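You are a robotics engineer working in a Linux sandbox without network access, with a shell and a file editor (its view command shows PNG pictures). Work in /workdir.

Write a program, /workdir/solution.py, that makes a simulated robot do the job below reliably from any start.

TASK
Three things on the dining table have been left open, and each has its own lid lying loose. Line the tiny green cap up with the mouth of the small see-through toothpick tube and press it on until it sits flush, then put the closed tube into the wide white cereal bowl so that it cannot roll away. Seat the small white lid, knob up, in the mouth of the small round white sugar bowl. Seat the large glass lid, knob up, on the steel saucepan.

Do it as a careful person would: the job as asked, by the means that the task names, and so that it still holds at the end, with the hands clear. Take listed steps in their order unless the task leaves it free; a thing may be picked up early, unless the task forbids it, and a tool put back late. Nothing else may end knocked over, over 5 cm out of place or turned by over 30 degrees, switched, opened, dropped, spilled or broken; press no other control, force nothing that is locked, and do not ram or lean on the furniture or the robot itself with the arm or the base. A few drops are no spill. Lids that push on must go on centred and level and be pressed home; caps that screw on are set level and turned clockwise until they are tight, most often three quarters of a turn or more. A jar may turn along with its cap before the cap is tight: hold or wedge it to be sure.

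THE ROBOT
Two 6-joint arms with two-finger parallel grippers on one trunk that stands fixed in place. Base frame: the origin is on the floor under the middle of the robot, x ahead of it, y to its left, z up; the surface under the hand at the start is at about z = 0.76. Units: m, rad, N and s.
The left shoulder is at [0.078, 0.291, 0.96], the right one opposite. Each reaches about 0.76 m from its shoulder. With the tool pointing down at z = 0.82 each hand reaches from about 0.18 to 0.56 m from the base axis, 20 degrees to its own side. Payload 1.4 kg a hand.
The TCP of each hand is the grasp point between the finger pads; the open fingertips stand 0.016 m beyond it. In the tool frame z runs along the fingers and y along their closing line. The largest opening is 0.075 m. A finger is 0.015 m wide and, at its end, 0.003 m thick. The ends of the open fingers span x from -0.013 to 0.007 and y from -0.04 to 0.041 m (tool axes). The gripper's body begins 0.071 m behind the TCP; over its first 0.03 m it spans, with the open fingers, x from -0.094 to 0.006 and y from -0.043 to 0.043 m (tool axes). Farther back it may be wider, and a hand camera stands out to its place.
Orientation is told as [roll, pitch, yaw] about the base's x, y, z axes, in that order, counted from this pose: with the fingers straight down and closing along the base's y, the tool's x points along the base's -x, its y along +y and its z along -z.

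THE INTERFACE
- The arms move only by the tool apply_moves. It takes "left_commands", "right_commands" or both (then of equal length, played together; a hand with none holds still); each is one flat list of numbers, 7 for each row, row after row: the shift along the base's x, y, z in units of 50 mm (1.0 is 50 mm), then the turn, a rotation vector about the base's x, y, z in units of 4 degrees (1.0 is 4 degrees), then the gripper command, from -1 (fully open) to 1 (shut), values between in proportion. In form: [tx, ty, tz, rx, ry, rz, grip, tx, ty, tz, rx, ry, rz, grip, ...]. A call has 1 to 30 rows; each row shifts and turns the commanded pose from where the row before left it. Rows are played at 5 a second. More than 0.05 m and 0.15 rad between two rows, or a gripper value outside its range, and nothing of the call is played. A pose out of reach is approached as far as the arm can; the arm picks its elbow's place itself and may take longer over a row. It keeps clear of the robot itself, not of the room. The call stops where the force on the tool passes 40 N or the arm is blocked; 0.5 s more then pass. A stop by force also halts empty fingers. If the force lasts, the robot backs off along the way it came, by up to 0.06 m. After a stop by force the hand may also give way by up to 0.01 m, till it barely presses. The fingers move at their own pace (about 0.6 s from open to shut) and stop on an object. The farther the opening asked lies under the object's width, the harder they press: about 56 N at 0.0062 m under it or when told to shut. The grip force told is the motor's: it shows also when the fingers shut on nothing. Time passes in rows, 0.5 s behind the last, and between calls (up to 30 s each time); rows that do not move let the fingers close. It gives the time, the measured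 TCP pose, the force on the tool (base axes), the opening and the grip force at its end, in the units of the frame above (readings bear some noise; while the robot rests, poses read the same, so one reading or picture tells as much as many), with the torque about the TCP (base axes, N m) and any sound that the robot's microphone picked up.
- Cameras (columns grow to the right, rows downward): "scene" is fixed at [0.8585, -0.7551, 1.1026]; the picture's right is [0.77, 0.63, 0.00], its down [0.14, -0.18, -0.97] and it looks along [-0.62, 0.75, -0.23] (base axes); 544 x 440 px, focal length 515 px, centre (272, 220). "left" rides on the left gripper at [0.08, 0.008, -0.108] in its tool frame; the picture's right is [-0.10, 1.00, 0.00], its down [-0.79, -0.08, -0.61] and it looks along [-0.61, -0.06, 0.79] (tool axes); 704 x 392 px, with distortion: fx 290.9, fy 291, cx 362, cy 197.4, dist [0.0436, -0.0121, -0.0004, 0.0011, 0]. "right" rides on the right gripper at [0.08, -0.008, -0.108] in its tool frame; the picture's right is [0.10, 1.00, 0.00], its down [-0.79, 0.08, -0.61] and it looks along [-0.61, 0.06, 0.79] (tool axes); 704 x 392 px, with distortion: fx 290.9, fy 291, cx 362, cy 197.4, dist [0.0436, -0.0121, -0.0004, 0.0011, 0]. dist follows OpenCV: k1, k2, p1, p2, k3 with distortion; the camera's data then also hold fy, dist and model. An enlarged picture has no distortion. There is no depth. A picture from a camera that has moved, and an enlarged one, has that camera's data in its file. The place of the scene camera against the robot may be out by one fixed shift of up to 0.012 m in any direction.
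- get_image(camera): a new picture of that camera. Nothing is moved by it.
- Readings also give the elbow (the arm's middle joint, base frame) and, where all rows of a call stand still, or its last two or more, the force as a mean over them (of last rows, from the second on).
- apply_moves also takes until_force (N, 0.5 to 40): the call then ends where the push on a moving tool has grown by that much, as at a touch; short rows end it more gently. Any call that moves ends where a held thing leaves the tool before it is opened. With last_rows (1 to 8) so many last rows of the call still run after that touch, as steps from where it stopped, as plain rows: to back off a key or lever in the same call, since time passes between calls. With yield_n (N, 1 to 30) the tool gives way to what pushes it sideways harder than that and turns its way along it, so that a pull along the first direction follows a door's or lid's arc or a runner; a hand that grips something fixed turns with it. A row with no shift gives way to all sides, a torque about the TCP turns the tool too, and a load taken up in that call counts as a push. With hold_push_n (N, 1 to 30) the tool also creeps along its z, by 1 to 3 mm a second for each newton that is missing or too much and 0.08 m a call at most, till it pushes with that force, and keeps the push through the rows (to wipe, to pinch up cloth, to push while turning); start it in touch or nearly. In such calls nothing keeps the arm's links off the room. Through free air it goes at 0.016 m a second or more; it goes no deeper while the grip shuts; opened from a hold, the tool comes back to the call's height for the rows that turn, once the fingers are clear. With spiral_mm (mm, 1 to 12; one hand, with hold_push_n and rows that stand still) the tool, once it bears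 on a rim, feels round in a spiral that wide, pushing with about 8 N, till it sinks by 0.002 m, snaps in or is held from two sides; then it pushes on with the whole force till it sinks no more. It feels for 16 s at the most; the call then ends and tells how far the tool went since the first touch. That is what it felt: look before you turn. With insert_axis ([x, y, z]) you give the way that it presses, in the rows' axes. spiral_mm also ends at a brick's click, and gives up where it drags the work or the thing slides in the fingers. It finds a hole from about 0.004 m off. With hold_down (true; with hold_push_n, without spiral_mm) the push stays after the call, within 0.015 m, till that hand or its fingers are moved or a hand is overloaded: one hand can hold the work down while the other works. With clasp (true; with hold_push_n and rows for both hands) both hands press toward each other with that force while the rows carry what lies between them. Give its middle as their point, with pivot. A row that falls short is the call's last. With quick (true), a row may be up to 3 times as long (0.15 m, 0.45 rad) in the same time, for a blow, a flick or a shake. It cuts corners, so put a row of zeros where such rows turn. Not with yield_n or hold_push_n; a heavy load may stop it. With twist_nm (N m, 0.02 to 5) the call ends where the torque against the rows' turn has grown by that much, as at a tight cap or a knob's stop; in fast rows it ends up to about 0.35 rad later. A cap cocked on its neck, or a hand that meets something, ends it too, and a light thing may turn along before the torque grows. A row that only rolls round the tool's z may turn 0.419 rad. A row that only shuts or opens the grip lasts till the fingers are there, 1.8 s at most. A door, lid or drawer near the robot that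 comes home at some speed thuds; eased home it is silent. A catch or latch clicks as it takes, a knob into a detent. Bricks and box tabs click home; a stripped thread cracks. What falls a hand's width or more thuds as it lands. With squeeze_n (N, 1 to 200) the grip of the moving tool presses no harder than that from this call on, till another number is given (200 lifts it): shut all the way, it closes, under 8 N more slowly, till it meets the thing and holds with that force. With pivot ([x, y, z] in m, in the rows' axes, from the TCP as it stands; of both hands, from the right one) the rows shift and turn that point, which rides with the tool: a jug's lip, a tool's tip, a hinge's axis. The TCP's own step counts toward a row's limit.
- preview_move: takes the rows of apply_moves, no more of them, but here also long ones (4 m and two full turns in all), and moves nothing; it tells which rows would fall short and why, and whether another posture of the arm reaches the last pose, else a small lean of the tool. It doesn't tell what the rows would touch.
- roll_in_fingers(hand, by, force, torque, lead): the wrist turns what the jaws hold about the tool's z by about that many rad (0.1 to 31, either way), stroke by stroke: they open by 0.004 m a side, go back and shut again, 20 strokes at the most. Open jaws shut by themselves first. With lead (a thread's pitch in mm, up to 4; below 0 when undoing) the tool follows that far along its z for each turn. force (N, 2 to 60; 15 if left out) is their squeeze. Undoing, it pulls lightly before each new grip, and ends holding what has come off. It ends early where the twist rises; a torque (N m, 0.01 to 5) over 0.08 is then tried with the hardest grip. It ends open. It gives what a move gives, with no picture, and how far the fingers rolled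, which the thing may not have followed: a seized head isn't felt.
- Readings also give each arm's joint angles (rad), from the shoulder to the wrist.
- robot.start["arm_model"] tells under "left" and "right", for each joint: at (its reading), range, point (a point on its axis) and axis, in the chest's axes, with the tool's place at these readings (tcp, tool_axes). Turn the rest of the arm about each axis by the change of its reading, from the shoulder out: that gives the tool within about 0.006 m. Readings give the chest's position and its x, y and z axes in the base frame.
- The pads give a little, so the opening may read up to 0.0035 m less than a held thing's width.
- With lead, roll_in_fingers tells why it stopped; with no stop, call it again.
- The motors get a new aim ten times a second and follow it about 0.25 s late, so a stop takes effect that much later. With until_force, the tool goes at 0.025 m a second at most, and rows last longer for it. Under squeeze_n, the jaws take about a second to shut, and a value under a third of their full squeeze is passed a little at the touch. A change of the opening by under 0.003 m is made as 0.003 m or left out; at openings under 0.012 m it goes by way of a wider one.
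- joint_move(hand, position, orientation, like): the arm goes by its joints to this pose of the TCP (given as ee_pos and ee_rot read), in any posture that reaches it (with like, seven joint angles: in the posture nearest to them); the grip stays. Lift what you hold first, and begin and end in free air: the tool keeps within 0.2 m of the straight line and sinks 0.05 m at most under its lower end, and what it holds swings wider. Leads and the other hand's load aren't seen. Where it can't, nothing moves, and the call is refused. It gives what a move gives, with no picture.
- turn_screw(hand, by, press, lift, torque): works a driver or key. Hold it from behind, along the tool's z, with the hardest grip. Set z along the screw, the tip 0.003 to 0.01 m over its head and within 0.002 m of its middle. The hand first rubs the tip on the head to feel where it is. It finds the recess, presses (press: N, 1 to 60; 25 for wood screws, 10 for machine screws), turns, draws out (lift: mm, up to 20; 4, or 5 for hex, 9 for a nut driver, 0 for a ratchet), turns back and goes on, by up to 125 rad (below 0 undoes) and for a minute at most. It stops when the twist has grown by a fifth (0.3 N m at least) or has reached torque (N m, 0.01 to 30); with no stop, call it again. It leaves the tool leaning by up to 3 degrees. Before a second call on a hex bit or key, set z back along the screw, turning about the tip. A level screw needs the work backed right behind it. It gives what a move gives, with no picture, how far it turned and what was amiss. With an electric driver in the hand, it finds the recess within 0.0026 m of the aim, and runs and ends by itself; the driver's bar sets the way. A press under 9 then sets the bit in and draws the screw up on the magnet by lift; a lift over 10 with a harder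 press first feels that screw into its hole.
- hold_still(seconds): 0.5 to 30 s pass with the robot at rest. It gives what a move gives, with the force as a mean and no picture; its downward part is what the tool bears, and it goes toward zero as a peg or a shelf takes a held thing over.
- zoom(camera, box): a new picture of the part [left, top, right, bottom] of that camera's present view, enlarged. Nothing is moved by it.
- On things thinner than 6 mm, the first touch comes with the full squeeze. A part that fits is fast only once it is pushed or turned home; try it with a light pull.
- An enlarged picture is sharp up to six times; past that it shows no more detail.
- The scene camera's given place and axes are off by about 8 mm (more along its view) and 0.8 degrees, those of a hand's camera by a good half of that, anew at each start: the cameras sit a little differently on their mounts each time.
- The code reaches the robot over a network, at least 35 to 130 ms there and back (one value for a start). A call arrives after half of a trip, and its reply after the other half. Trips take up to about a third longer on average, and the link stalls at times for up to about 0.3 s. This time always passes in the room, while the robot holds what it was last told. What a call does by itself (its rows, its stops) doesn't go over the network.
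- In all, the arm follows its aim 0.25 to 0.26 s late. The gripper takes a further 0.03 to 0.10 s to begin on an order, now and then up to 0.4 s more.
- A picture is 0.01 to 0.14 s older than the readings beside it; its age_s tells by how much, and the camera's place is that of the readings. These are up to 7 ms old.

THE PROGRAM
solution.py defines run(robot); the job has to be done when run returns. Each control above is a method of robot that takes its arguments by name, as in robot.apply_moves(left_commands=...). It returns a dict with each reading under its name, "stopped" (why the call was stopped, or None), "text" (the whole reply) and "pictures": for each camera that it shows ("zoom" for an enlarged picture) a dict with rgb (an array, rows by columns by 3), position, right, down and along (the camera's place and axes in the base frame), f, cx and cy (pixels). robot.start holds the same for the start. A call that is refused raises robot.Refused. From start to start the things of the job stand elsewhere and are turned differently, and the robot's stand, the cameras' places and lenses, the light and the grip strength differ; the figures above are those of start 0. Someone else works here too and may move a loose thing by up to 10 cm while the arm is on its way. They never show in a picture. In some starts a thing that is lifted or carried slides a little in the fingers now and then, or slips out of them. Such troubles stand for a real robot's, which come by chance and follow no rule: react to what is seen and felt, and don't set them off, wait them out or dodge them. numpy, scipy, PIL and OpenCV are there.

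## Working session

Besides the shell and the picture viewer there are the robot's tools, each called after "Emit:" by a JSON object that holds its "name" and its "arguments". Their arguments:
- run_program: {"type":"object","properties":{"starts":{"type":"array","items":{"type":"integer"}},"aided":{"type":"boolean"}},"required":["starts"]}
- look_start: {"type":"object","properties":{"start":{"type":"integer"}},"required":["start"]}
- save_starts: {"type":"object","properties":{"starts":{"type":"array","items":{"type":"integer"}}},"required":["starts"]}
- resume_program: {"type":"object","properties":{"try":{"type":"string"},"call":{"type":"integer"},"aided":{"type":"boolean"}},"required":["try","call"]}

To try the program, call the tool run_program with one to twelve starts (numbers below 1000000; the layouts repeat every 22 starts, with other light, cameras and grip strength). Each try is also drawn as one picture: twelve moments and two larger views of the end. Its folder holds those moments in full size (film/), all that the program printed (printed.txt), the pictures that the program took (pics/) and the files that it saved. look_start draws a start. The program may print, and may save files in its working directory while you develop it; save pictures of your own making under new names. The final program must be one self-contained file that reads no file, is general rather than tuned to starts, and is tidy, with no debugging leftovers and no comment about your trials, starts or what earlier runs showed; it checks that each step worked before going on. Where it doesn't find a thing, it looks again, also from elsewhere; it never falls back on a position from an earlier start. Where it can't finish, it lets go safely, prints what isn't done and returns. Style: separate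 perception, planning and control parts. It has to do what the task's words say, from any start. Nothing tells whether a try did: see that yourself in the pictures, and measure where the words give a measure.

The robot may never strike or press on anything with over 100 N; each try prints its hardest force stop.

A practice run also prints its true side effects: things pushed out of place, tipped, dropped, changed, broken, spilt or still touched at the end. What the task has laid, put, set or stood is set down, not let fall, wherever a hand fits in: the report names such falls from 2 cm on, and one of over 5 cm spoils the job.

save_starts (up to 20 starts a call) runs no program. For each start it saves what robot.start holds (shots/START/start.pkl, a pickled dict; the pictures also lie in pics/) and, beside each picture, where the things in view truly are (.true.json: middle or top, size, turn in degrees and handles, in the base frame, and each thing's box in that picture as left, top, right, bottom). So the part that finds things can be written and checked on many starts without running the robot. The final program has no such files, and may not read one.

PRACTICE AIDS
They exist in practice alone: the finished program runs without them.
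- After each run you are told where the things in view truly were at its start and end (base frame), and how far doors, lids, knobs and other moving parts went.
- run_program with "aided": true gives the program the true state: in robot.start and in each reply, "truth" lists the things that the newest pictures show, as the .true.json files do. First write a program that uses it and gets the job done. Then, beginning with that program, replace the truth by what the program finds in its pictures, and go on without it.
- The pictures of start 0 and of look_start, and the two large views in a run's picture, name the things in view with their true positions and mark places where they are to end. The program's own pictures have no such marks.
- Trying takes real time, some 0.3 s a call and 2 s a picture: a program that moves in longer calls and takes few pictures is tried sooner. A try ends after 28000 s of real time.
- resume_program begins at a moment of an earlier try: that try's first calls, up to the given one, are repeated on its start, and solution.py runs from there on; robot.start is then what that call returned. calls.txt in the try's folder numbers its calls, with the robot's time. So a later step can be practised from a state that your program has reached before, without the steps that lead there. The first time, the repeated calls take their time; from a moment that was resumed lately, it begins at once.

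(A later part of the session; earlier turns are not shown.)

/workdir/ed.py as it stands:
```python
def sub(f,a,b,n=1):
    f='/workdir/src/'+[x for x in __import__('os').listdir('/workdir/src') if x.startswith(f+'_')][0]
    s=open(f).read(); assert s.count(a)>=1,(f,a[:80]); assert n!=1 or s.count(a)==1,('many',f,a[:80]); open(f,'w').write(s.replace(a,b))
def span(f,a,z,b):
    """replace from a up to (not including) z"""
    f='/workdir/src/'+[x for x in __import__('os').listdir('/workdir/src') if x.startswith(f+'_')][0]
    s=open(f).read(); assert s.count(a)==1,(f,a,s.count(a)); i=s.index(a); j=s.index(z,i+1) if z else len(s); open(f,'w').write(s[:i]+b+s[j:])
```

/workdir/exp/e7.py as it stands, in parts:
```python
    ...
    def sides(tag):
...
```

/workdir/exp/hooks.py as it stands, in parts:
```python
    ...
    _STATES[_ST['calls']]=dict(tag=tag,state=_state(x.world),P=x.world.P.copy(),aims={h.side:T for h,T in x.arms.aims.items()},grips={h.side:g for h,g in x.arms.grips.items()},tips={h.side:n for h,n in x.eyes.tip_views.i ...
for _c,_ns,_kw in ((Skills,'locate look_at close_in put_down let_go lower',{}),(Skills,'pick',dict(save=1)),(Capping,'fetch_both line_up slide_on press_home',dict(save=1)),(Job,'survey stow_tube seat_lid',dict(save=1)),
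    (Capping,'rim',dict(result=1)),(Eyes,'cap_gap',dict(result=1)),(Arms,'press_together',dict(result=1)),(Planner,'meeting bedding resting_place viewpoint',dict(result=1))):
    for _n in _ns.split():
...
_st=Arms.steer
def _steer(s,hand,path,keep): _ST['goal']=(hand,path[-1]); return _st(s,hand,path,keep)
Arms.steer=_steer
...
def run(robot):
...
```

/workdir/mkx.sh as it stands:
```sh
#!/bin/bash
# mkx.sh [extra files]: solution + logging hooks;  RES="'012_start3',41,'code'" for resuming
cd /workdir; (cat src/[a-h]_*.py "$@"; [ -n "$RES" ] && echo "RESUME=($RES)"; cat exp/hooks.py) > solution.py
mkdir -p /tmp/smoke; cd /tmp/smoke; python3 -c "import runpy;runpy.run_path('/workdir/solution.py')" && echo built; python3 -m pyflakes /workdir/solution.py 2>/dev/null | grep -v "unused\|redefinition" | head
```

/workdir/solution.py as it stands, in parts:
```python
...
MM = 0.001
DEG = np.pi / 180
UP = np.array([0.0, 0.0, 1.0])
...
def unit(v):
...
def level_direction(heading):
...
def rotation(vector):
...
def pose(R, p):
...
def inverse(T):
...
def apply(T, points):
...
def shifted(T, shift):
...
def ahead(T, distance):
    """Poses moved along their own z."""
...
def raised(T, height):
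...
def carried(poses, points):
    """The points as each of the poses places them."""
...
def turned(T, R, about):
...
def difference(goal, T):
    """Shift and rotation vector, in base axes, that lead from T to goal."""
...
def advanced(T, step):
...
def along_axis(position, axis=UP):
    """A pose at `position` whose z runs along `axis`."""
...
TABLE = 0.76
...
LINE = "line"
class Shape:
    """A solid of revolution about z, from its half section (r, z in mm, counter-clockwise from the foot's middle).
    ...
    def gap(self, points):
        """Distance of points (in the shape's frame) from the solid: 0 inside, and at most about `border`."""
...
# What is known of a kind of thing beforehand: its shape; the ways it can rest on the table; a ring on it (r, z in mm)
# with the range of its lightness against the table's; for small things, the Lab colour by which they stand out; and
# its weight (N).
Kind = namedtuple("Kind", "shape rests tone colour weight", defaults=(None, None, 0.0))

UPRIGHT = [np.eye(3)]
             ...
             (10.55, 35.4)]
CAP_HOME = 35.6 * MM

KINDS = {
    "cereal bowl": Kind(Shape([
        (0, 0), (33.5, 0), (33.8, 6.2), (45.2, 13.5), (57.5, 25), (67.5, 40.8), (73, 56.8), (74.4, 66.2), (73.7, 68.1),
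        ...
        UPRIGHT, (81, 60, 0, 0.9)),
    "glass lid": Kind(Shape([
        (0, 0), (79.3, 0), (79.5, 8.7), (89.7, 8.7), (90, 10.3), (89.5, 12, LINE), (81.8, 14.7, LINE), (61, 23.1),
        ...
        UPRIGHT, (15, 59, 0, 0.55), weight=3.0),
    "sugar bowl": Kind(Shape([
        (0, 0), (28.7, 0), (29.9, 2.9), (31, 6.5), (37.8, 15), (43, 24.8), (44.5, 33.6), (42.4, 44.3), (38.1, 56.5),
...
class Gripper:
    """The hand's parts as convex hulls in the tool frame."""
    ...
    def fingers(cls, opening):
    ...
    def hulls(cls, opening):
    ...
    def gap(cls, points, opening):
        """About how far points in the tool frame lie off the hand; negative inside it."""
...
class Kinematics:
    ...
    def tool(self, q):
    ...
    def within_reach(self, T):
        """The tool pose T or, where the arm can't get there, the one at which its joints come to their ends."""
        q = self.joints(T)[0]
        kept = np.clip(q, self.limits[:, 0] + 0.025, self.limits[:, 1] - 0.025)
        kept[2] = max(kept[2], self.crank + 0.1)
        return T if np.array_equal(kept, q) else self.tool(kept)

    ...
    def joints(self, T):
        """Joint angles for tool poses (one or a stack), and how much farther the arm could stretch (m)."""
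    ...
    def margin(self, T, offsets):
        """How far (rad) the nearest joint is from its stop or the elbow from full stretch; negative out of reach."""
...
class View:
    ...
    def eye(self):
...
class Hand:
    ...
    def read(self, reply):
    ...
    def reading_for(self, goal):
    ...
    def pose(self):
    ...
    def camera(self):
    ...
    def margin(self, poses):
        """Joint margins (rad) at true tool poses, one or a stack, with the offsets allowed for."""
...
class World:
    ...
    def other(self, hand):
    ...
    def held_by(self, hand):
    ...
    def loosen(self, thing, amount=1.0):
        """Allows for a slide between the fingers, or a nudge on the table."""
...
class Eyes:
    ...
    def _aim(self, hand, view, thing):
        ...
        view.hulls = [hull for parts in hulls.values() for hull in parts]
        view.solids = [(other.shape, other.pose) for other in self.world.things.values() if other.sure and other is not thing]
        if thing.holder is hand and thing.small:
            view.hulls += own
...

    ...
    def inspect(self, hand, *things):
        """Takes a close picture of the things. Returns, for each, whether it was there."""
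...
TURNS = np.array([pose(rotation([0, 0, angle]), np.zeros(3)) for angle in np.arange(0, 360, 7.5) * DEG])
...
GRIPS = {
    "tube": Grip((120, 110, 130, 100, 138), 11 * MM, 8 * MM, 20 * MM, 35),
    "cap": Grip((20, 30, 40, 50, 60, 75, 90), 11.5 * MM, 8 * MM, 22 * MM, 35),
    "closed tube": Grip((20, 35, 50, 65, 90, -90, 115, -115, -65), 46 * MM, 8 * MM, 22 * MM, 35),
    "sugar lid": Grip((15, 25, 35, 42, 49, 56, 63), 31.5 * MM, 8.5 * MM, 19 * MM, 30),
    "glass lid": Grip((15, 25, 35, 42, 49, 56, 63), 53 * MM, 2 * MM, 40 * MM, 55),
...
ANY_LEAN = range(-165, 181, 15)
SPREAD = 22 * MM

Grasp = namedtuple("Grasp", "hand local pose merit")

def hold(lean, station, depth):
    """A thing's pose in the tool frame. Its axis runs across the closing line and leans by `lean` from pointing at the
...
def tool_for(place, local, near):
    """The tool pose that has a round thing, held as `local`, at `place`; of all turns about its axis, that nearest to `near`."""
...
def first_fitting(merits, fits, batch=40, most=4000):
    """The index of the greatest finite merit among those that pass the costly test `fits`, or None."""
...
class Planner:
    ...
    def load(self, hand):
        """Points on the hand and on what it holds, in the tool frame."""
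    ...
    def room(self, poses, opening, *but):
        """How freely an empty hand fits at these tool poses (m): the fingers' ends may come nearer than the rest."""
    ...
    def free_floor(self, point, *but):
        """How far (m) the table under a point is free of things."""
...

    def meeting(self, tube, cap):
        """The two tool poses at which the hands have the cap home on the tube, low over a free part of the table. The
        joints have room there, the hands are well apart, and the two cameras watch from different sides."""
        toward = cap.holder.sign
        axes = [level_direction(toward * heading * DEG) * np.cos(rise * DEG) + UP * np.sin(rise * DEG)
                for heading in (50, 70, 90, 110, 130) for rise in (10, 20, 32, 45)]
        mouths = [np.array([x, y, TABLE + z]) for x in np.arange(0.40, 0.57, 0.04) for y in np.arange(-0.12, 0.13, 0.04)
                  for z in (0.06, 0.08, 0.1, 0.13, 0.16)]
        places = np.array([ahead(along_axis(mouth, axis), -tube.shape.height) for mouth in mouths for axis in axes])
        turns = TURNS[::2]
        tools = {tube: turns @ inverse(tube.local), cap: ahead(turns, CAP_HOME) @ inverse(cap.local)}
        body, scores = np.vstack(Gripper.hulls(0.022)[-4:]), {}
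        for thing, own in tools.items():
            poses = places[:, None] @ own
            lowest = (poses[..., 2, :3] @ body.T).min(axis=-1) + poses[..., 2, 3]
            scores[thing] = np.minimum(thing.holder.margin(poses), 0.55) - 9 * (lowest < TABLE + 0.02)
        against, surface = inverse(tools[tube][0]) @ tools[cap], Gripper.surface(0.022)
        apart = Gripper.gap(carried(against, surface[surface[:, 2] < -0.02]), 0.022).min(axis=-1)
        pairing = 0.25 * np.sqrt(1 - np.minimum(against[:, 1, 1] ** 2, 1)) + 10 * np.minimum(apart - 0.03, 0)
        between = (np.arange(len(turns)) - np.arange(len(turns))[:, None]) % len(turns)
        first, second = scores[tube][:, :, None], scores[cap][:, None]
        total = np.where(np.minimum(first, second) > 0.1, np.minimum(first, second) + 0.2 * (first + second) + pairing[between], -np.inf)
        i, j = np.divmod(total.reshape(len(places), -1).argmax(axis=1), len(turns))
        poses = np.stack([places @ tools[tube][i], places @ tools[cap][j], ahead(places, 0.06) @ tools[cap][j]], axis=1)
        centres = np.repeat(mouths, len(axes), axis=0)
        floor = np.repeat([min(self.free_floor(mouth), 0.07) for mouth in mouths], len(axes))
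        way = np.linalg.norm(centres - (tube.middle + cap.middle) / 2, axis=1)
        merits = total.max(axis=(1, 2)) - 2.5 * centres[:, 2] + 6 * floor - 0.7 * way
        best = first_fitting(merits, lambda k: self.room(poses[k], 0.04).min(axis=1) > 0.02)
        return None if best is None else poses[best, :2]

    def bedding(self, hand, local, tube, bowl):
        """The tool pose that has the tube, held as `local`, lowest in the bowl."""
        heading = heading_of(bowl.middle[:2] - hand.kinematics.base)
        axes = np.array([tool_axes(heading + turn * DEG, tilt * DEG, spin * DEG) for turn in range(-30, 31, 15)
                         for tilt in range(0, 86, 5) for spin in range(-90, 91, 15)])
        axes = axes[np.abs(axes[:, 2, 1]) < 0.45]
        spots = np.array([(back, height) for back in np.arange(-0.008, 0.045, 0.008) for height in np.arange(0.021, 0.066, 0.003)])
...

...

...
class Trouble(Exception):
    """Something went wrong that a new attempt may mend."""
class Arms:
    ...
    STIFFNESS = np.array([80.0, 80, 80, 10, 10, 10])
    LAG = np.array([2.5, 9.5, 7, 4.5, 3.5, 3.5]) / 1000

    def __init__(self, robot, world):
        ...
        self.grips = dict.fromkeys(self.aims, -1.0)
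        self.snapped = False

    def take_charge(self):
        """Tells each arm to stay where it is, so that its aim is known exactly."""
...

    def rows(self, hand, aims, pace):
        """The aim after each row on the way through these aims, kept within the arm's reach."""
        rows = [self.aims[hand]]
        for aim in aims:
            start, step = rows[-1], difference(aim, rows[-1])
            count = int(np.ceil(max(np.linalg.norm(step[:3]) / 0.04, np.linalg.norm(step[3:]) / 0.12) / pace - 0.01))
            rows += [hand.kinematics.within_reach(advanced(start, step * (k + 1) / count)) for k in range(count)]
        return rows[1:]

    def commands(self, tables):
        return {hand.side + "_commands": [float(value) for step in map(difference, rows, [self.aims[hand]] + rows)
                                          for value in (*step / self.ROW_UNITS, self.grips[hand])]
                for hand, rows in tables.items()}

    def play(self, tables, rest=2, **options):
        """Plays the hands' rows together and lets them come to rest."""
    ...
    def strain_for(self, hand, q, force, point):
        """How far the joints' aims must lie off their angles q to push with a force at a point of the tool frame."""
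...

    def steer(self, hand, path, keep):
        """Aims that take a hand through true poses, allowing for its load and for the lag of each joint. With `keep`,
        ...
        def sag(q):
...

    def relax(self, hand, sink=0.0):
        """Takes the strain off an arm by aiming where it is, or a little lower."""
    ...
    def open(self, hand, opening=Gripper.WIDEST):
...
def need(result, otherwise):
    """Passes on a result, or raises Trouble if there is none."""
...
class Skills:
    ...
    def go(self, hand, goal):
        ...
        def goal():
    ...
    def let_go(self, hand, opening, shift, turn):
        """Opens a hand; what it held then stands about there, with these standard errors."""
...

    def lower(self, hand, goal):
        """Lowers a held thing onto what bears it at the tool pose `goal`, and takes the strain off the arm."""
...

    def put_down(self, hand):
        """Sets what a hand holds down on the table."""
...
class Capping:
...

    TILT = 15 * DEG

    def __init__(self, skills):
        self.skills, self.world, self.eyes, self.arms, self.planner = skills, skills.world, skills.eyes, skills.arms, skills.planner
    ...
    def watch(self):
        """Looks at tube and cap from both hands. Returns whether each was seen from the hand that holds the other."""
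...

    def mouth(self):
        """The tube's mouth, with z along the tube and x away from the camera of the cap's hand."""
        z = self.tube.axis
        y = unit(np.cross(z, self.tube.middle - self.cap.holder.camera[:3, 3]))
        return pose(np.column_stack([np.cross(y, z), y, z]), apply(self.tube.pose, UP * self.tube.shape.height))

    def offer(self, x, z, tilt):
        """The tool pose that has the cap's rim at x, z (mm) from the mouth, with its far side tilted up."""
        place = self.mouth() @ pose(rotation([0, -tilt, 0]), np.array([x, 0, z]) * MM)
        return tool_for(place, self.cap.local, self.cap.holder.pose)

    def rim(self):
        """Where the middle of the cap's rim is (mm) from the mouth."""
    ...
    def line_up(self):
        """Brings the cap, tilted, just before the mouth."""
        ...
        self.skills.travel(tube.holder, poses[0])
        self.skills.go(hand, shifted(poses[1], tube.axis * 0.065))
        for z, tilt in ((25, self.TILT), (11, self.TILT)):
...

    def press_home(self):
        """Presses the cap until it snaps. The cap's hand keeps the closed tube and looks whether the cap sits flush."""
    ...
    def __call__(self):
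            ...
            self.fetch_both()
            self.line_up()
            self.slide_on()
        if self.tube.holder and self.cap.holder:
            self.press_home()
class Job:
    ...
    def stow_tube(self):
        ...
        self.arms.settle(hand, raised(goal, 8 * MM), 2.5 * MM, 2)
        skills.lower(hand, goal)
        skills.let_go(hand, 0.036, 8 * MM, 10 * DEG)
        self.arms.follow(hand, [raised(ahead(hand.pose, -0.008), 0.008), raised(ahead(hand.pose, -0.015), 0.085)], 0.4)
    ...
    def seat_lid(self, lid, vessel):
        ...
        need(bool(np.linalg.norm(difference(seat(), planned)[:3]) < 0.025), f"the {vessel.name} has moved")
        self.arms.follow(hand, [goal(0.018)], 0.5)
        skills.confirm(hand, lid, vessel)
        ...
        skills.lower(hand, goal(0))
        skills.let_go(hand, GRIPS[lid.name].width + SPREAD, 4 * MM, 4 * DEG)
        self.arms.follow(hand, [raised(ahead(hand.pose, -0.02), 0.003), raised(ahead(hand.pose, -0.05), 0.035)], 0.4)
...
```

View /workdir/v/a.png

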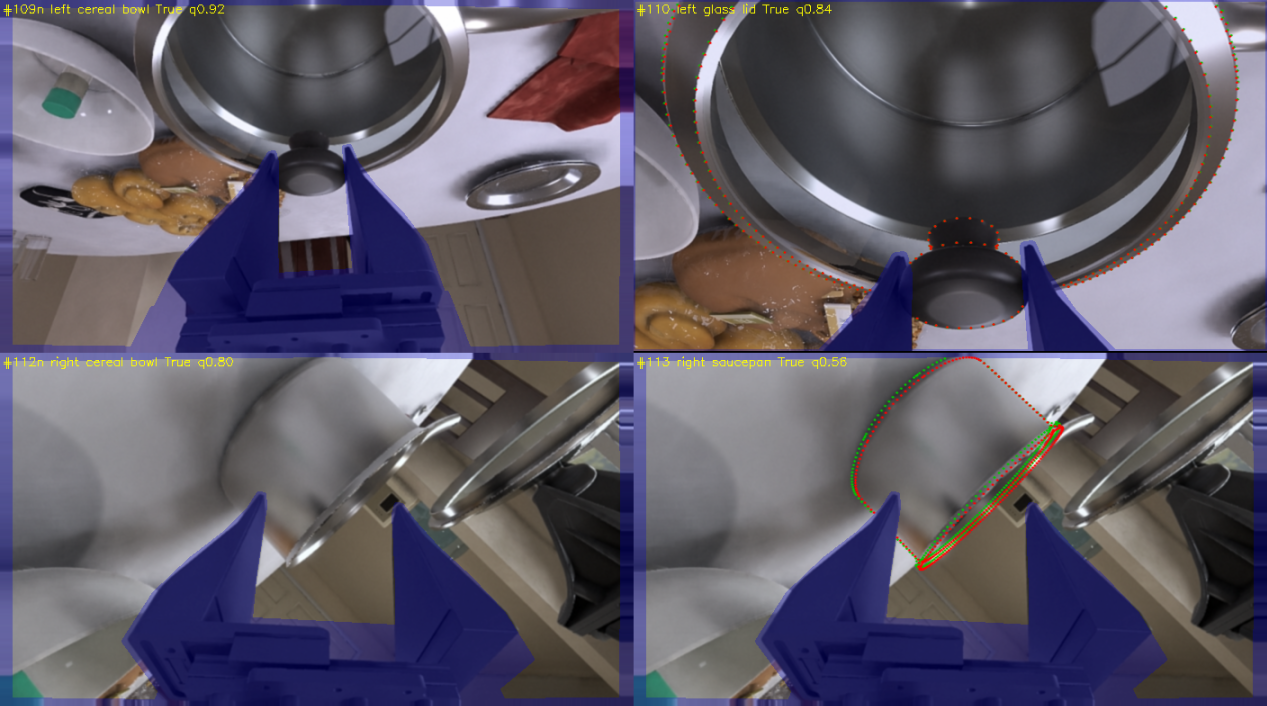

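```bash
cd /workdir
python3 - <<'EOF'
exec(open('/workdir/ed.py').read())
# see-through lid
sub('b','''with the range of its lightness against the table's; for small things, the Lab colour by which they stand out; and
# its weight (N).
Kind = namedtuple("Kind", "shape rests tone colour weight", defaults=(None, None, 0.0))''','''with the range of its lightness against the table's; for small things, the Lab colour by which they stand out; its
# weight (N); and, if it is partly see-through, the parts that aren't.
Kind = namedtuple("Kind", "shape rests tone colour weight opaque", defaults=(None, None, 0.0, None))''')
sub('b','''CAP_HOME = 35.6 * MM
''','''CAP_HOME = 35.6 * MM
LID_RING = [(79.3, 0), (79.5, 8.7), (89.7, 8.7), (90, 10.3), (89.5, 12, LINE), (81.8, 14.7, LINE)]
LID_KNOB = [(11.9, 32.8, LINE), (9.3, 43.5), (16.7, 45.4), (20, 49.4), (20.5, 53.4), (18.6, 57.3), (10, 58.1), (0, 58)]
''')
span('b','    "glass lid": Kind(','    "sugar bowl": Kind','''    "glass lid": Kind(Shape([(0, 0)] + LID_RING + [(61, 23.1), (35.4, 30)] + LID_KNOB), UPRIGHT, (15, 59, 0, 0.55), weight=3.0,
                      opaque=[Shape([(77.5, 0)] + LID_RING + [(77.5, 14.7)]), Shape([(0, 32)] + LID_KNOB)]),
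''')
sub('e','''        view.solids = [(other.shape, other.pose) for other in self.world.things.values() if other.sure and other is not thing]
''','''        view.solids = [(shape, other.pose) for other in self.world.things.values() if other.sure and other is not thing
                       for shape in other.kind.opaque or [other.shape]]
''')
# reach
span('b','        kept = np.clip(q, self.limits[:, 0] + 0.025','        return T if np','''        bent = q + np.array([0, -0.5, 1, -0.5, 0, 0]) * max(self.crank + 0.1 - q[2], 0)
        kept = np.clip(bent, self.limits[:, 0] + 0.025, self.limits[:, 1] - 0.025)
''')
span('g','    def rows(self','    def commands','''    def rows(self, hand, aims, pace):
        """The aim after each row on the way through these aims, kept within the arm's reach."""
        def divided(start, end, pace):
            step = difference(end, start)
            count = int(np.ceil(max(np.linalg.norm(step[:3]) / 0.04, np.linalg.norm(step[3:]) / 0.12) / pace - 0.01))
            return [advanced(start, step * (k + 1) / count) for k in range(count)]

        rows = [self.aims[hand]]
        for aim in aims:
            for row in divided(rows[-1], aim, pace):
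                rows += divided(rows[-1], hand.kinematics.within_reach(row), 1.2)
        return rows[1:]

''')
sub('g','''    LAG = np.array([2.5, 9.5, 7, 4.5, 3.5, 3.5]) / 1000
''','''    LAGS = np.array([[-3, -13, -6, -4.5, -4, -4], [3, 9, 6, 4.5, 4, 4]]) / 1000
''')
sub('g','''        self.snapped = False

    def take''','''        self.lags = {hand: self.LAGS.copy() for hand in self.aims}
        self.snapped = False

    def take''')
span('g','    def steer(self','    def relax','''    def sag(self, hand, q):
        """The joints' strain that bears a hand's load."""
        return sum(self.strain_for(hand, q, UP * thing.kind.weight, apply(thing.local, thing.shape.middle))
                   for thing in self.world.held_by(hand))

    def strain(self, hand):
        """How far each joint's aim lies off its angle, beyond what bears the load."""
        q = hand.kinematics.joints(hand.reading)[0]
        return hand.kinematics.joints(self.aims[hand])[0] - q - self.sag(hand, q)

    def steer(self, hand, path, pace, keep=False, free=True):
        """Takes a hand straight from one true pose of the path to the next, allowing for its load and for the lag of
        each joint either way. With `keep`, a joint keeps whatever greater strain it has built up. A move through `free`
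        air shows what the lags are at present."""
        kinematics, (low, high), aims = hand.kinematics, self.lags[hand], []
        first = q = kinematics.joints(hand.reading)[0]
        strain = self.strain(hand) if keep else np.clip(self.strain(hand), low, high)
        for T in path:
            before, q = q, kinematics.joints(hand.reading_for(T))[0]
            step = q - before
            strain = strain + (step > 0.0012) * np.clip(high - strain, 0, high - low) - (step < -0.0012) * np.clip(strain - low, 0, high - low)
            aims.append(kinematics.tool(q + self.sag(hand, q) + strain))
        self.play({hand: self.rows(hand, aims, pace)}, rest=1 if keep else 2)
        if free:
            moved = kinematics.joints(hand.reading)[0] - first if len(path) == 1 else step / 4
            found = np.clip(self.strain(hand) / self.LAGS, 0.2, 2.2) * self.LAGS
            self.lags[hand] += 0.5 * (found - self.lags[hand]) * (np.array([[-1], [1]]) * moved > 0.003)

    def follow(self, hand, path, pace=1.0):
        self.steer(hand, path, pace)

    def push(self, hand, path, pace=0.1):
        """Moves a short way and into touch: what the hand still lacks is added to its strain."""
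        self.steer(hand, path, pace, keep=True, free=False)

    def settle(self, hand, goal, tolerance=MM, tries=4):
        """Creeps until a hand is at a true pose."""
        for _ in range(tries):
            error = difference(goal, hand.pose)
            if np.linalg.norm(error[:3]) < tolerance and np.linalg.norm(error[3:]) < tolerance / 0.05:
                break
            self.steer(hand, [goal], 0.25, keep=True)

''')
span('h','    def lower(self','    def put_down','''    def lower(self, hand, goal, most=0.015):
        """Lowers a held thing onto what bears it at the tool pose `goal`, or at the `most` that much lower, and takes
        the strain off the arm. Returns whether the thing was borne."""
        for height in np.arange(5 * MM, -most - MM, -4 * MM):
            self.arms.push(hand, [raised(goal, height)])
            borne = hand.pose[2, 3] > goal[2, 3] + height + 4 * MM
            if borne:
                break
        self.arms.relax(hand, 2 * MM)
        return bool(borne)

''')
sub('h','''        skills.lower(hand, goal)
        skills.let_go(hand, 0.036''','''        skills.lower(hand, goal, 3 * MM)
        skills.let_go(hand, 0.036''')
span('h','''        self.arms.follow(hand, [goal(0.018)], 0.5)''','''        skills.let_go(hand, GRIPS[lid.name]''','''        self.arms.follow(hand, [goal(0.02)], 0.5)
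        self.eyes.inspect(hand, lid, vessel)
        self.arms.settle(hand, goal(0.012), MM, 3)
        self.eyes.inspect(hand, lid, vessel)
        self.arms.settle(hand, goal(0.01), MM, 3)
        if not skills.lower(hand, goal(0)):
            self.arms.follow(hand, [goal(0.035)], 0.4)
            vessel.sure = False
            raise Trouble(f"nothing bears the {lid.name}")
''')
# capping
sub('h','''    TILT = 15 * DEG

''','')
sub('f','''SPREAD = 22 * MM
''','''SPREAD = 22 * MM
CAP_TILT = 27 * DEG
''')
span('f','    def meeting(self','    def bedding','''    def meeting(self, tube, cap):
        """The tool poses at which the hands have the cap, tilted, some way before the tube's mouth, low over a free part
        of the table. The joints have room there until the cap is home, the hands are well apart, and the two cameras
        watch from different sides."""
        toward = cap.holder.sign
        axes = [level_direction(toward * heading * DEG) * np.cos(rise * DEG) + UP * np.sin(rise * DEG)
                for heading in (50, 70, 90, 110, 130) for rise in (10, 20, 32, 45)]
        mouths = [np.array([x, y, TABLE + z]) for x in np.arange(0.40, 0.57, 0.04) for y in np.arange(-0.12, 0.13, 0.04)
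                  for z in (0.06, 0.08, 0.1, 0.13, 0.16)]
        places = np.array([ahead(along_axis(mouth, axis), -tube.shape.height) for mouth in mouths for axis in axes])
        turns, tilt = TURNS[::2], turned(np.eye(4), rotation([0, -CAP_TILT, 0]), cap.local[:3, 3])
        holding, home, tilted, before = (turns @ inverse(tube.local), ahead(turns, CAP_HOME) @ inverse(cap.local),
                                         *(ahead(turns, tube.shape.height + gap) @ inverse(cap.local) @ tilt for gap in (0, 0.045)))
        body, surface = np.vstack(Gripper.hulls(0.022)[-4:]), Gripper.surface(0.022)

        def score(hand, tools):
            poses = places[:, None] @ tools
            lowest = (poses[..., 2, :3] @ body.T).min(axis=-1) + poses[..., 2, 3]
            return np.minimum(hand.margin(poses), 0.55) - 9 * (lowest < TABLE + 0.02)

        against = inverse(holding[0]) @ np.array([home, tilted])
        apart = Gripper.gap(carried(against, surface[surface[:, 2] < -0.02]), 0.022).min(axis=(0, 2))
        pairing = 0.25 * np.sqrt(1 - np.minimum(against[0, :, 1, 1] ** 2, 1)) + 20 * np.minimum(apart - 0.03, 0)
        between = (np.arange(len(turns)) - np.arange(len(turns))[:, None]) % len(turns)
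        first = score(tube.holder, holding)[:, :, None]
        second = np.minimum(score(cap.holder, home), score(cap.holder, tilted))[:, None]
        total = np.where(np.minimum(first, second) > 0.1, np.minimum(first, second) + 0.2 * (first + second) + pairing[between], -np.inf)
        i, j = np.divmod(total.reshape(len(places), -1).argmax(axis=1), len(turns))
        poses = places[:, None] @ np.stack([holding[i], before[j], tilted[j], home[j]], axis=1)
        centres = np.repeat(mouths, len(axes), axis=0)
        floor = np.repeat([min(self.free_floor(mouth), 0.07) for mouth in mouths], len(axes))
        way = np.linalg.norm(centres - (tube.middle + cap.middle) / 2, axis=1)
        merits = total.max(axis=(1, 2)) - 2.5 * centres[:, 2] + 6 * floor - 0.7 * way
        best = first_fitting(merits, lambda k: self.room(poses[k], 0.04).min(axis=1) > 0.02)
        return None if best is None else poses[best, :2]

''')
span('h','    def mouth(self','    def rim(self','''    def mouth(self):
        """The tube's mouth, with z along the tube and y along the closing line of the cap's hand."""
        z = self.tube.axis
        x = unit(np.cross(-self.cap.holder.pose[:3, 1], z))
        return pose(np.column_stack([-x, np.cross(x, z), z]) @ np.diag([-1, -1, 1]), apply(self.tube.pose, UP * self.tube.shape.height))

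    def offer(self, x, z, tilt=CAP_TILT):
        """The tool pose that has the cap's rim at x, z (mm) from the mouth, with its far side tilted up."""
        place = self.mouth() @ pose(rotation([0, -tilt, 0]), np.array([x, 0, z]) * MM)
        return tool_for(place, self.cap.local, self.cap.holder.pose)

''')
span('h','    def mouth(self','    def offer','''    def mouth(self):
        """The tube's mouth, with z along the tube and x across the fingers of the cap's hand, away from its camera."""
        z = self.tube.axis
        x = unit(np.cross(self.cap.holder.pose[:3, 1], z))
        return pose(np.column_stack([x, np.cross(z, x), z]), apply(self.tube.pose, UP * self.tube.shape.height))

''')
span('h','        self.skills.go(hand, shifted(poses[1]','    def press_home','''        self.skills.go(hand, poses[1])
        for z in (25, 13):
            need(any(self.watch()), "cap and tube can't be made out together")
            self.arms.follow(hand, [self.offer(-4.5, z)], 0.4)
        for z in (8, 7, 6, 6, 6):
            seen = self.watch()
            if any(seen) and np.all(np.abs(self.rim() - [-4.5, 0, 6]) < [1.5, 1.2, 3]):
                return
            self.arms.settle(hand, self.offer(-4.5, z), MM, 2)
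        need(any(seen), "cap and tube can't be made out together")

    def look_again(self):
        """Where the cap's rim is after a touch, which may have shifted cap and tube in the fingers."""
        for thing in (self.tube, self.cap):
            self.world.loosen(thing, 0.15)
        self.watch()
        return self.rim()

    def withdraw(self, why):
        self.arms.follow(self.cap.holder, [shifted(self.cap.holder.pose, self.tube.axis * 0.04)], 0.25)
        raise Trouble(why)

    def hook(self):
        """Hooks the cap's low side over the neck, so that its rim rides on the mouth."""
        hand = self.cap.holder
        for _ in range(3):
            self.arms.push(hand, [self.offer(-4.5, -1.5), self.offer(1.5, -2.5)], 0.06)
            if np.all(np.abs(self.look_again() - [-1, 0, -0.5]) < [2.2, 1.8, 2.5]):
                return
            self.arms.follow(hand, [shifted(hand.pose, self.tube.axis * 8 * MM), self.offer(-4.5, 9)], 0.2)
            self.watch()
            self.arms.settle(hand, self.offer(-4.5, 6), MM, 3)
        self.withdraw("the cap won't catch on the neck")

    def slide_on(self):
        """Rights the hooked cap and slides it down the neck. The soft arms take up the excess."""
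        hand = self.cap.holder
        stages = ((2, -3, 2 / 3), (2, -4, 1 / 3), (2, -6, 0), (1.5, -17, 0))
        self.arms.push(hand, [self.offer(x, z, tilt * CAP_TILT) for x, z, tilt in stages], 0.15)
        for _ in range(2):
            rim = self.look_again()
            if self.arms.snapped or np.linalg.norm(rim[:2]) < 2.5 and rim[2] < -9:
                return
            if np.linalg.norm(rim[:2]) > 2.5 or rim[2] > -3:
                break
            self.arms.push(hand, [self.offer(0, -17, 0)])
        self.withdraw("the cap didn't go over the neck")

''')
sub('h','''            self.line_up()
''','''            self.line_up()
            self.hook()
''')
s=open('/workdir/exp/hooks.py').read()
s=s.replace("def _steer(s,hand,path,keep): _ST['goal']=(hand,path[-1]); return _st(s,hand,path,keep)","def _steer(s,hand,path,*a,**k): _ST['goal']=(hand,path[-1]); return _st(s,hand,path,*a,**k)")
s=s.replace("fetch_both line_up slide_on","fetch_both line_up hook slide_on").replace("(Capping,'rim',dict(result=1))","(Capping,'rim',dict(result=1)),(Skills,'lower',dict(result=1))").replace("put_down let_go lower'","put_down let_go'")
open('/workdir/exp/hooks.py','w').write(s)
EOF
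python3 - <<'EOF'
import runpy,numpy as np,subprocess
subprocess.run('cd /workdir; ./mkx.sh',shell=True)
g=runpy.run_path('/workdir/solution.py'); globals().update(g)
# sign check: tool frame, cap held at lean 20; mouth x should point away from the camera (-x tool)
L=hold(20*DEG,.0115,.008); z=L[:3,2]; x=unit(np.cross([0,1,0],z)); print('axis',z,'x',x)
tilt=turned(np.eye(4), rotation([0,-CAP_TILT,0]), L[:3,3]); M=pose(np.column_stack([x,np.cross(z,x),z]),L[:3,3])
print(np.round(tool_for(M@pose(rotation([0,-CAP_TILT,0]),np.zeros(3)),L,np.eye(4))-tilt,4))
EOF
```

```text
built
axis [-0.342   0.     -0.9397] x [-0.9397  0.      0.342 ]
[[ 0.  0. -0.  0.]
 [ 0.  0.  0.  0.]
 [ 0.  0.  0. -0.]
 [ 0.  0.  0.  0.]]
```

Emit:
{"name": "run_program", "arguments": {"starts": [5,3], "aided": true}}

```text
start 5: the program ran to its end; ended at 284 s after 166 calls; force stops 0; side effects: none; picture: runs/016_start5/film.png
truly, at the start (base frame, m): sugar bowl lid middle [0.437, -0.338, 0.778], turned 15.0 degrees; sugar bowl middle [0.661, -0.392, 0.792], turned -10.0 degrees; toothpick tube middle [0.525, -0.101, 0.77], turned 90.0 degrees; cereal bowl middle [0.648, -0.099, 0.794], turned -180.0 degrees; saucepan lid middle [0.372, 0.094, 0.789], turned 180.0 degrees; saucepan middle [0.63, 0.213, 0.809], turned 90.0 degrees; lid middle [0.5, -0.01, 0.769], turned 90.0 degrees
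truly, at the end (base frame, m): sugar bowl lid middle [0.663, -0.392, 0.836], turned -37.0 degrees; sugar bowl middle [0.662, -0.392, 0.792], turned -10.0 degrees; toothpick tube middle [0.651, -0.1, 0.779], turned 52.0 degrees; cereal bowl middle [0.648, -0.099, 0.794], turned -180.0 degrees; saucepan lid middle [0.629, 0.13, 0.876], turned -105.0 degrees; saucepan middle [0.63, 0.213, 0.809], turned 90.0 degrees
All done.

start 3: the program ran to its end; ended at 288 s after 166 calls; force stops 0; side effects: none; picture: runs/016_start3/film.png
truly, at the start (base frame, m): sugar bowl lid middle [0.513, -0.09, 0.778], turned -104.0 degrees; sugar bowl middle [0.702, -0.194, 0.792], turned 102.0 degrees; toothpick tube middle [0.575, -0.001, 0.77], turned 90.0 degrees; cereal bowl middle [0.68, -0.01, 0.794], turned 90.0 degrees; saucepan lid middle [0.422, 0.258, 0.789], turned 86.0 degrees; saucepan middle [0.68, 0.313, 0.809], turned 90.0 degrees; lid middle [0.55, 0.09, 0.769], turned 90.0 degrees
truly, at the end (base frame, m): sugar bowl lid middle [0.703, -0.194, 0.836], turned -156.0 degrees; sugar bowl middle [0.702, -0.194, 0.792], turned 102.0 degrees; toothpick tube middle [0.68, -0.008, 0.779], turned 59.0 degrees; cereal bowl middle [0.68, -0.01, 0.794], turned 90.0 degrees; saucepan lid middle [0.681, 0.229, 0.876], turned 138.0 degrees; saucepan middle [0.68, 0.313, 0.809], turned 90.0 degrees
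All done.
```

```bash
cd /workdir && for s in 5 3; do echo == $s; ./lg 016_start$s "rim|TROUBLE|>> (hook|slide|press|seat)|meeting|cap_gap|lower|END" 150; done
```

```text
== 5
[40 68.5] == meeting tube cap -> [T[428 -121 814]z[0.03 0.8 -0.6 ],T[449 -26 846]z[0.4 -0.69 -0.6 ]] 
[50 89.6] == rim -> [-3.754 3.767 13.136] 
[54 93.4] == rim -> [-3.977 1.003 6.694] 
[54 93.4] >> hook
[57 97.5] == rim -> [-0.971 -1.479 -6.905] 
[66 109.6] == rim -> [-0.172 0.034 -2.084] 
[66 109.6] >> slide_on
[70 119.2] == rim -> [0.244 -0.012 -14.728] 
[70 119.2] >> press_home
[76 129.9] == cap_gap left closed tube -> 0.0004 
[88 153.7] == lower left T[622 -77 819]z[0.68 -0.46 -0.57] -> False 
[95 170.3] >> seat_lid sugar lid sugar bowl
[124 214.7] == lower right T[654 -385 855]z[0.66 -0.09 -0.74] -> True 
[130 223.8] >> seat_lid glass lid saucepan
[158 266.5] == lower left T[619 137 895]z[0.64 -0.17 -0.75] -> True 
[166 283.9] END pics 62 cpu 62
== 3
[41 73.1] == meeting tube cap -> [T[520 -6 812]z[0 0.77 -0.64],T[507 95 844]z[0.72 -0.56 -0.41]] 
[52 94.4] == rim -> [-4.657 2.401 11.781] 
[56 97.4] == rim -> [-3.528 0.569 8.138] 
[56 97.4] >> hook
[59 101.5] == rim -> [-0.697 -0.115 -0.093] 
[59 101.5] >> slide_on
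[63 110.4] == rim -> [0.521 -0.398 -14.759] 
[63 110.4] >> press_home
[69 120.3] == cap_gap left closed tube -> 0.0009 
[82 147.7] == lower left T[660 -9 820]z[0.73 -0.38 -0.57] -> False 
[88 157.7] >> seat_lid sugar lid sugar bowl
[122 209.2] == lower right T[692 -200 855]z[0.75 0.09 -0.66] -> True 
[128 219.0] >> seat_lid glass lid saucepan
[159 271.7] == lower left T[683 222 895]z[0.75 -0.09 -0.66] -> True 
[166 287.5] END pics 61 cpu 64
```

View /workdir/runs/016_start5/film.png

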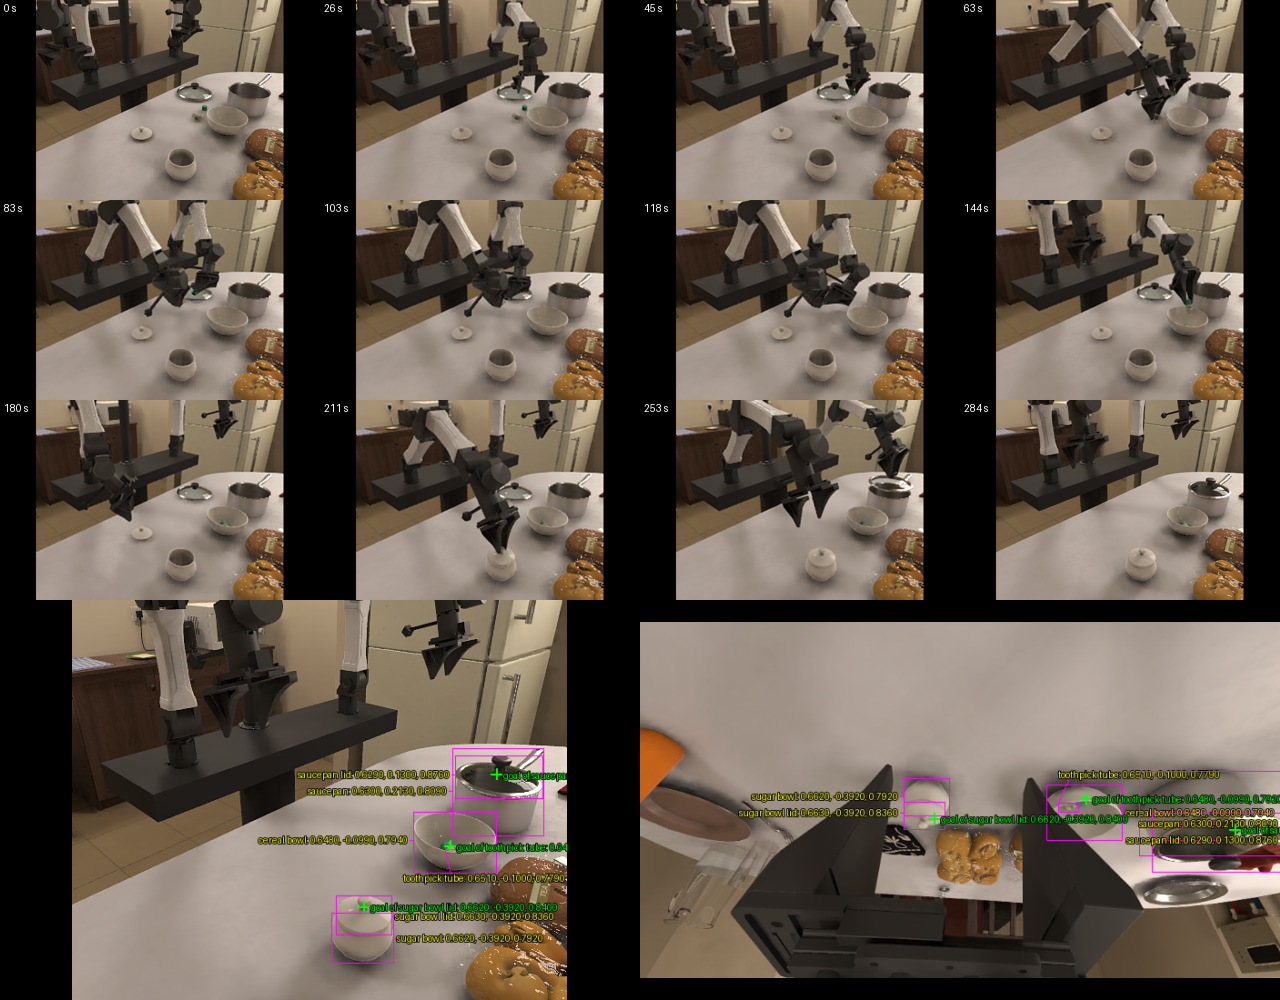

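```bash
cd /workdir && ls runs/016_start5 runs/016_start5/film | head -40 | tr '\n' ' '; grep -rh -i "goal" start0/pics/*.json shots/0/pics/*.json 2>/dev/null | head -5 | cut -c1-400; ./lg 016_start5 "." 180 152 166
```

```text
runs/016_start5: calls.txt film film.png log.txt pics printed.txt rec.pkl solution.py  runs/016_start5/film: 00_0s.png 01_26s.png 02_45s.png 03_63s.png 04_83s.png 05_103s.png 06_118s.png 07_144s.png 08_180s.png 09_211s.png 10_253s.png 11_284s.png [152 259.8] mv l3 [630 128 928] F[-7 2 -3] o40.0 off [1.2 0.7 4.6] 0.5
[153 259.8] #120 track l glass lid OK f454 q[0.76] c0.69 in [0 0 0] 0.0 at [624 136 888] ax [-0.01 0 1 ] err [-8 6.3 -3.9]
[153 259.8] #121 track l saucepan OK f454 q[0.81 0.54] c0.32 in [0 -1.1 -0.4] 0.0 at [622 136 806] err [-8 6.1 -3.4]
[154 261.5] mv l2 [630 127 924] F[1 0 -1] o40.0 off [2.5 -0.3 3.4] 0.8
[155 262.5] mv l2 [626 126 918] F[6 -2 -2] o40.0 off [-2 -1.3 -2.8] 0.3
[156 263.6] mv l2 [628 128 920] F[-5 2 -5] o40.0 off [-0.6 0.8 -0.1] 0.2
[157 264.9] mv l3 [630 127 920] F[1 -1 0] o40.0 off [1.8 0 4.3] 0.5
[158 266.5] mv l5 [626 127 912] F[3 -2 -1] o40.0 
[158 266.5] == lower left T[619 137 895]z[0.64 -0.17 -0.75] -> True 
[158 266.5] >> let_go left 0.0620 0.0040 0.0698
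[159 267.9] mv l3 [628 126 914] F[-2 1 -1] o62.0 
[160 270.2] mv l8 [596 136 989] F[4 -1 -1] o62.0 off [0.4 0.3 3 ] 0.1
[160 270.2] >> look_at glass lid 0.2900
[160 270.2] == viewpoint left [0.619 0.137 0.873] -> T[514 156 982]z[0.48 -0.14 -0.87] 
[161 272.0] mv l3 [596 136 990] F[6 -2 1] o75.0 
[162 275.4] mv l14 [522 147 994] F[1 0 -1] o75.0 off [-1.9 0.5 0.8] 0.1
[163 275.4] #122 track l cereal bowl OK f291 q[0.88] c1.00 in [0.4 -1.1 -0.4] 0.2 at [643 -92 794] err [-4.9 7.4 -0.2]
[163 275.4] #123 track l glass lid OK f291 q[0.76 0.76] c1.00 in [-0.7 0.5 0.5] 0.5 at [620 136 873] err [-9.3 6 -2.6]
[163 275.4] #124 track l sugar bowl OK f291 q[0.71 0.71] c0.60 in [-0.3 -1.1 -2.1] 0.0 at [660 -382 793] err [-1.9 9.9 0.9]
[163 275.4] #125 track l sugar lid OK f291 q[0.72] c0.50 in [-0.3 -0.4 0.1] 0.2 at [662 -385 835] err [-1.5 7 -0.8]
[164 275.4] #126 track l glass lid OK f744 q[0.8] c1.00 in [-0.1 0 0.1] 0.1 at [620 136 873] err [-9.4 6 -2.9]
[165 280.3] mv l14 [353 327 1028] F[4 0 2] o75.0 off [-0.1 -0.7 2.8] 0.8
[166 283.9] mv r15 [341 -331 1022] F[2 -1 1] o75.0 off [-1.5 0.8 1.4] 0.7
[166 283.9] END pics 62 cpu 62
```

```bash
cd /workdir && python3 show.py 016_start5 126 121 s=0.85; grep -l "saucepan" shots/0/pics/*.true.json | head -1 | xargs python3 -c "
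import json,sys
for t in json.load(open(sys.argv[1])) if isinstance(json.load(open(sys.argv[1])),list) else json.load(open(sys.argv[1])).get('things',[]):
    if 'sauce' in t['name']: print(t)"; ls start0/pics pics | head -20 | tr '\n' ' '
```

```text
{'name': 'saucepan lid', 'centre': [0.327, 0.269, 0.789], 'size': [0.18, 0.18, 0.058], 'yaw': 7.0, 'tilt': 0, 'foot_top_z': [0.76, 0.818], 'handles': [[0.327, 0.269, 0.812]], 'box': [368, -4, 524, 150]}
{'name': 'saucepan', 'centre': [0.53, 0.313, 0.809], 'size': [0.344, 0.178, 0.097], 'yaw': 90.0, 'tilt': 0, 'foot_top_z': [0.76, 0.857], 'handles': [[0.53, 0.423, 0.845]], 'box': [361, 167, 629, 295]}
pics:  start0/pics: 000_left.json 000_left.png 000_right.json 000_right.png 000_scene.json 000_scene.png 
```

View /workdir/v/a.png

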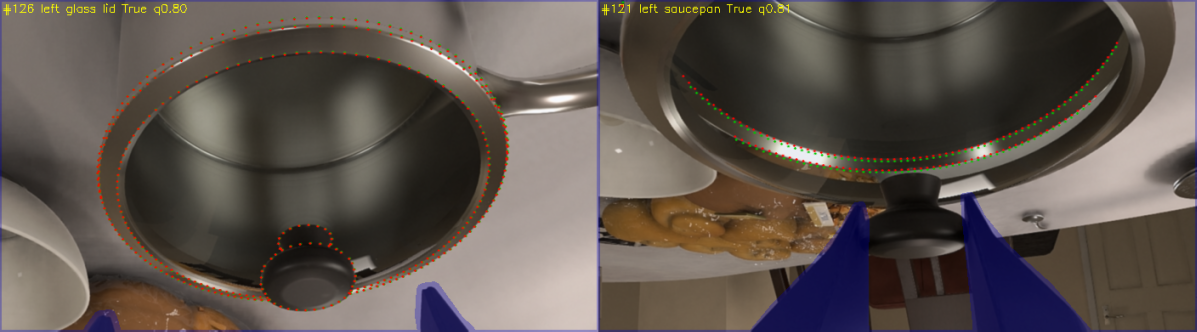

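View /workdir/start0/pics/000_scene.png

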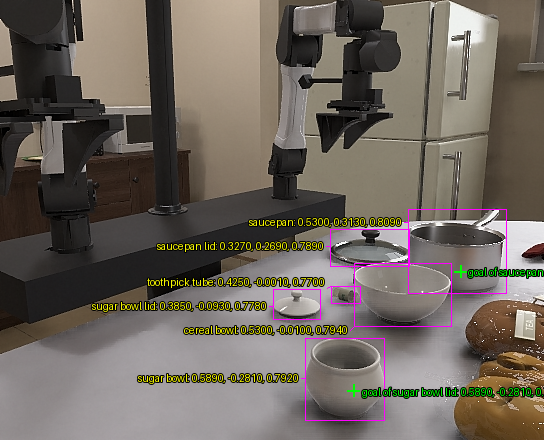

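```bash
cd /workdir && cat > solution.py <<'EOF'
import numpy as np
def run(robot):
    p=robot.get_image(camera='scene')['pictures']['scene']
    for pt,h in (([0.63,0.13,0.84],60),([0.662,-0.392,0.81],60),([0.65,-0.1,0.79],50)):
        d=np.array(pt)-p['position']; z=d@p['along']; u=p['cx']+p['f']*(d@p['right'])/z; v=p['cy']+p['f']*(d@p['down'])/z
        u=min(u,544-h); v=min(v,440-h*.8)
        robot.zoom(camera='scene',box=[int(u-h),int(v-h*.8),int(u+h),int(v+h*.8)])
EOF
```

```text
(no output)
```

Emit:
{"name": "resume_program", "arguments": {"try": "016_start5", "call": 166}}

```text
start 5: the program ran to its end; ended at 285 s after 4 calls; force stops 0; side effects: none; picture: runs/017_start5/film.png
truly, at the start (base frame, m): sugar bowl lid middle [0.437, -0.338, 0.778], turned 15.0 degrees; sugar bowl middle [0.661, -0.392, 0.792], turned -10.0 degrees; toothpick tube middle [0.525, -0.101, 0.77], turned 90.0 degrees; cereal bowl middle [0.648, -0.099, 0.794], turned -180.0 degrees; saucepan lid middle [0.372, 0.094, 0.789], turned 180.0 degrees; saucepan middle [0.63, 0.213, 0.809], turned 90.0 degrees; lid middle [0.5, -0.01, 0.769], turned 90.0 degrees
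truly, at the end (base frame, m): sugar bowl lid middle [0.663, -0.392, 0.836], turned -37.0 degrees; sugar bowl middle [0.662, -0.392, 0.792], turned -10.0 degrees; toothpick tube middle [0.651, -0.1, 0.779], turned 52.0 degrees; cereal bowl middle [0.648, -0.099, 0.794], turned -180.0 degrees; saucepan lid middle [0.629, 0.13, 0.876], turned -105.0 degrees; saucepan middle [0.63, 0.213, 0.809], turned 90.0 degrees
```

```bash
cd /workdir && python3 -c "
import cv2,glob,numpy as np
fs=sorted(glob.glob('runs/017_start5/pics/*zoom*.png'))[-3:]; print(fs)
cv2.imwrite('v/a.png',np.hstack([cv2.resize(cv2.imread(f),(450,360)) for f in fs]))"
```

```text
['runs/017_start5/pics/200_zoom.png', 'runs/017_start5/pics/201_zoom.png', 'runs/017_start5/pics/202_zoom.png']
```

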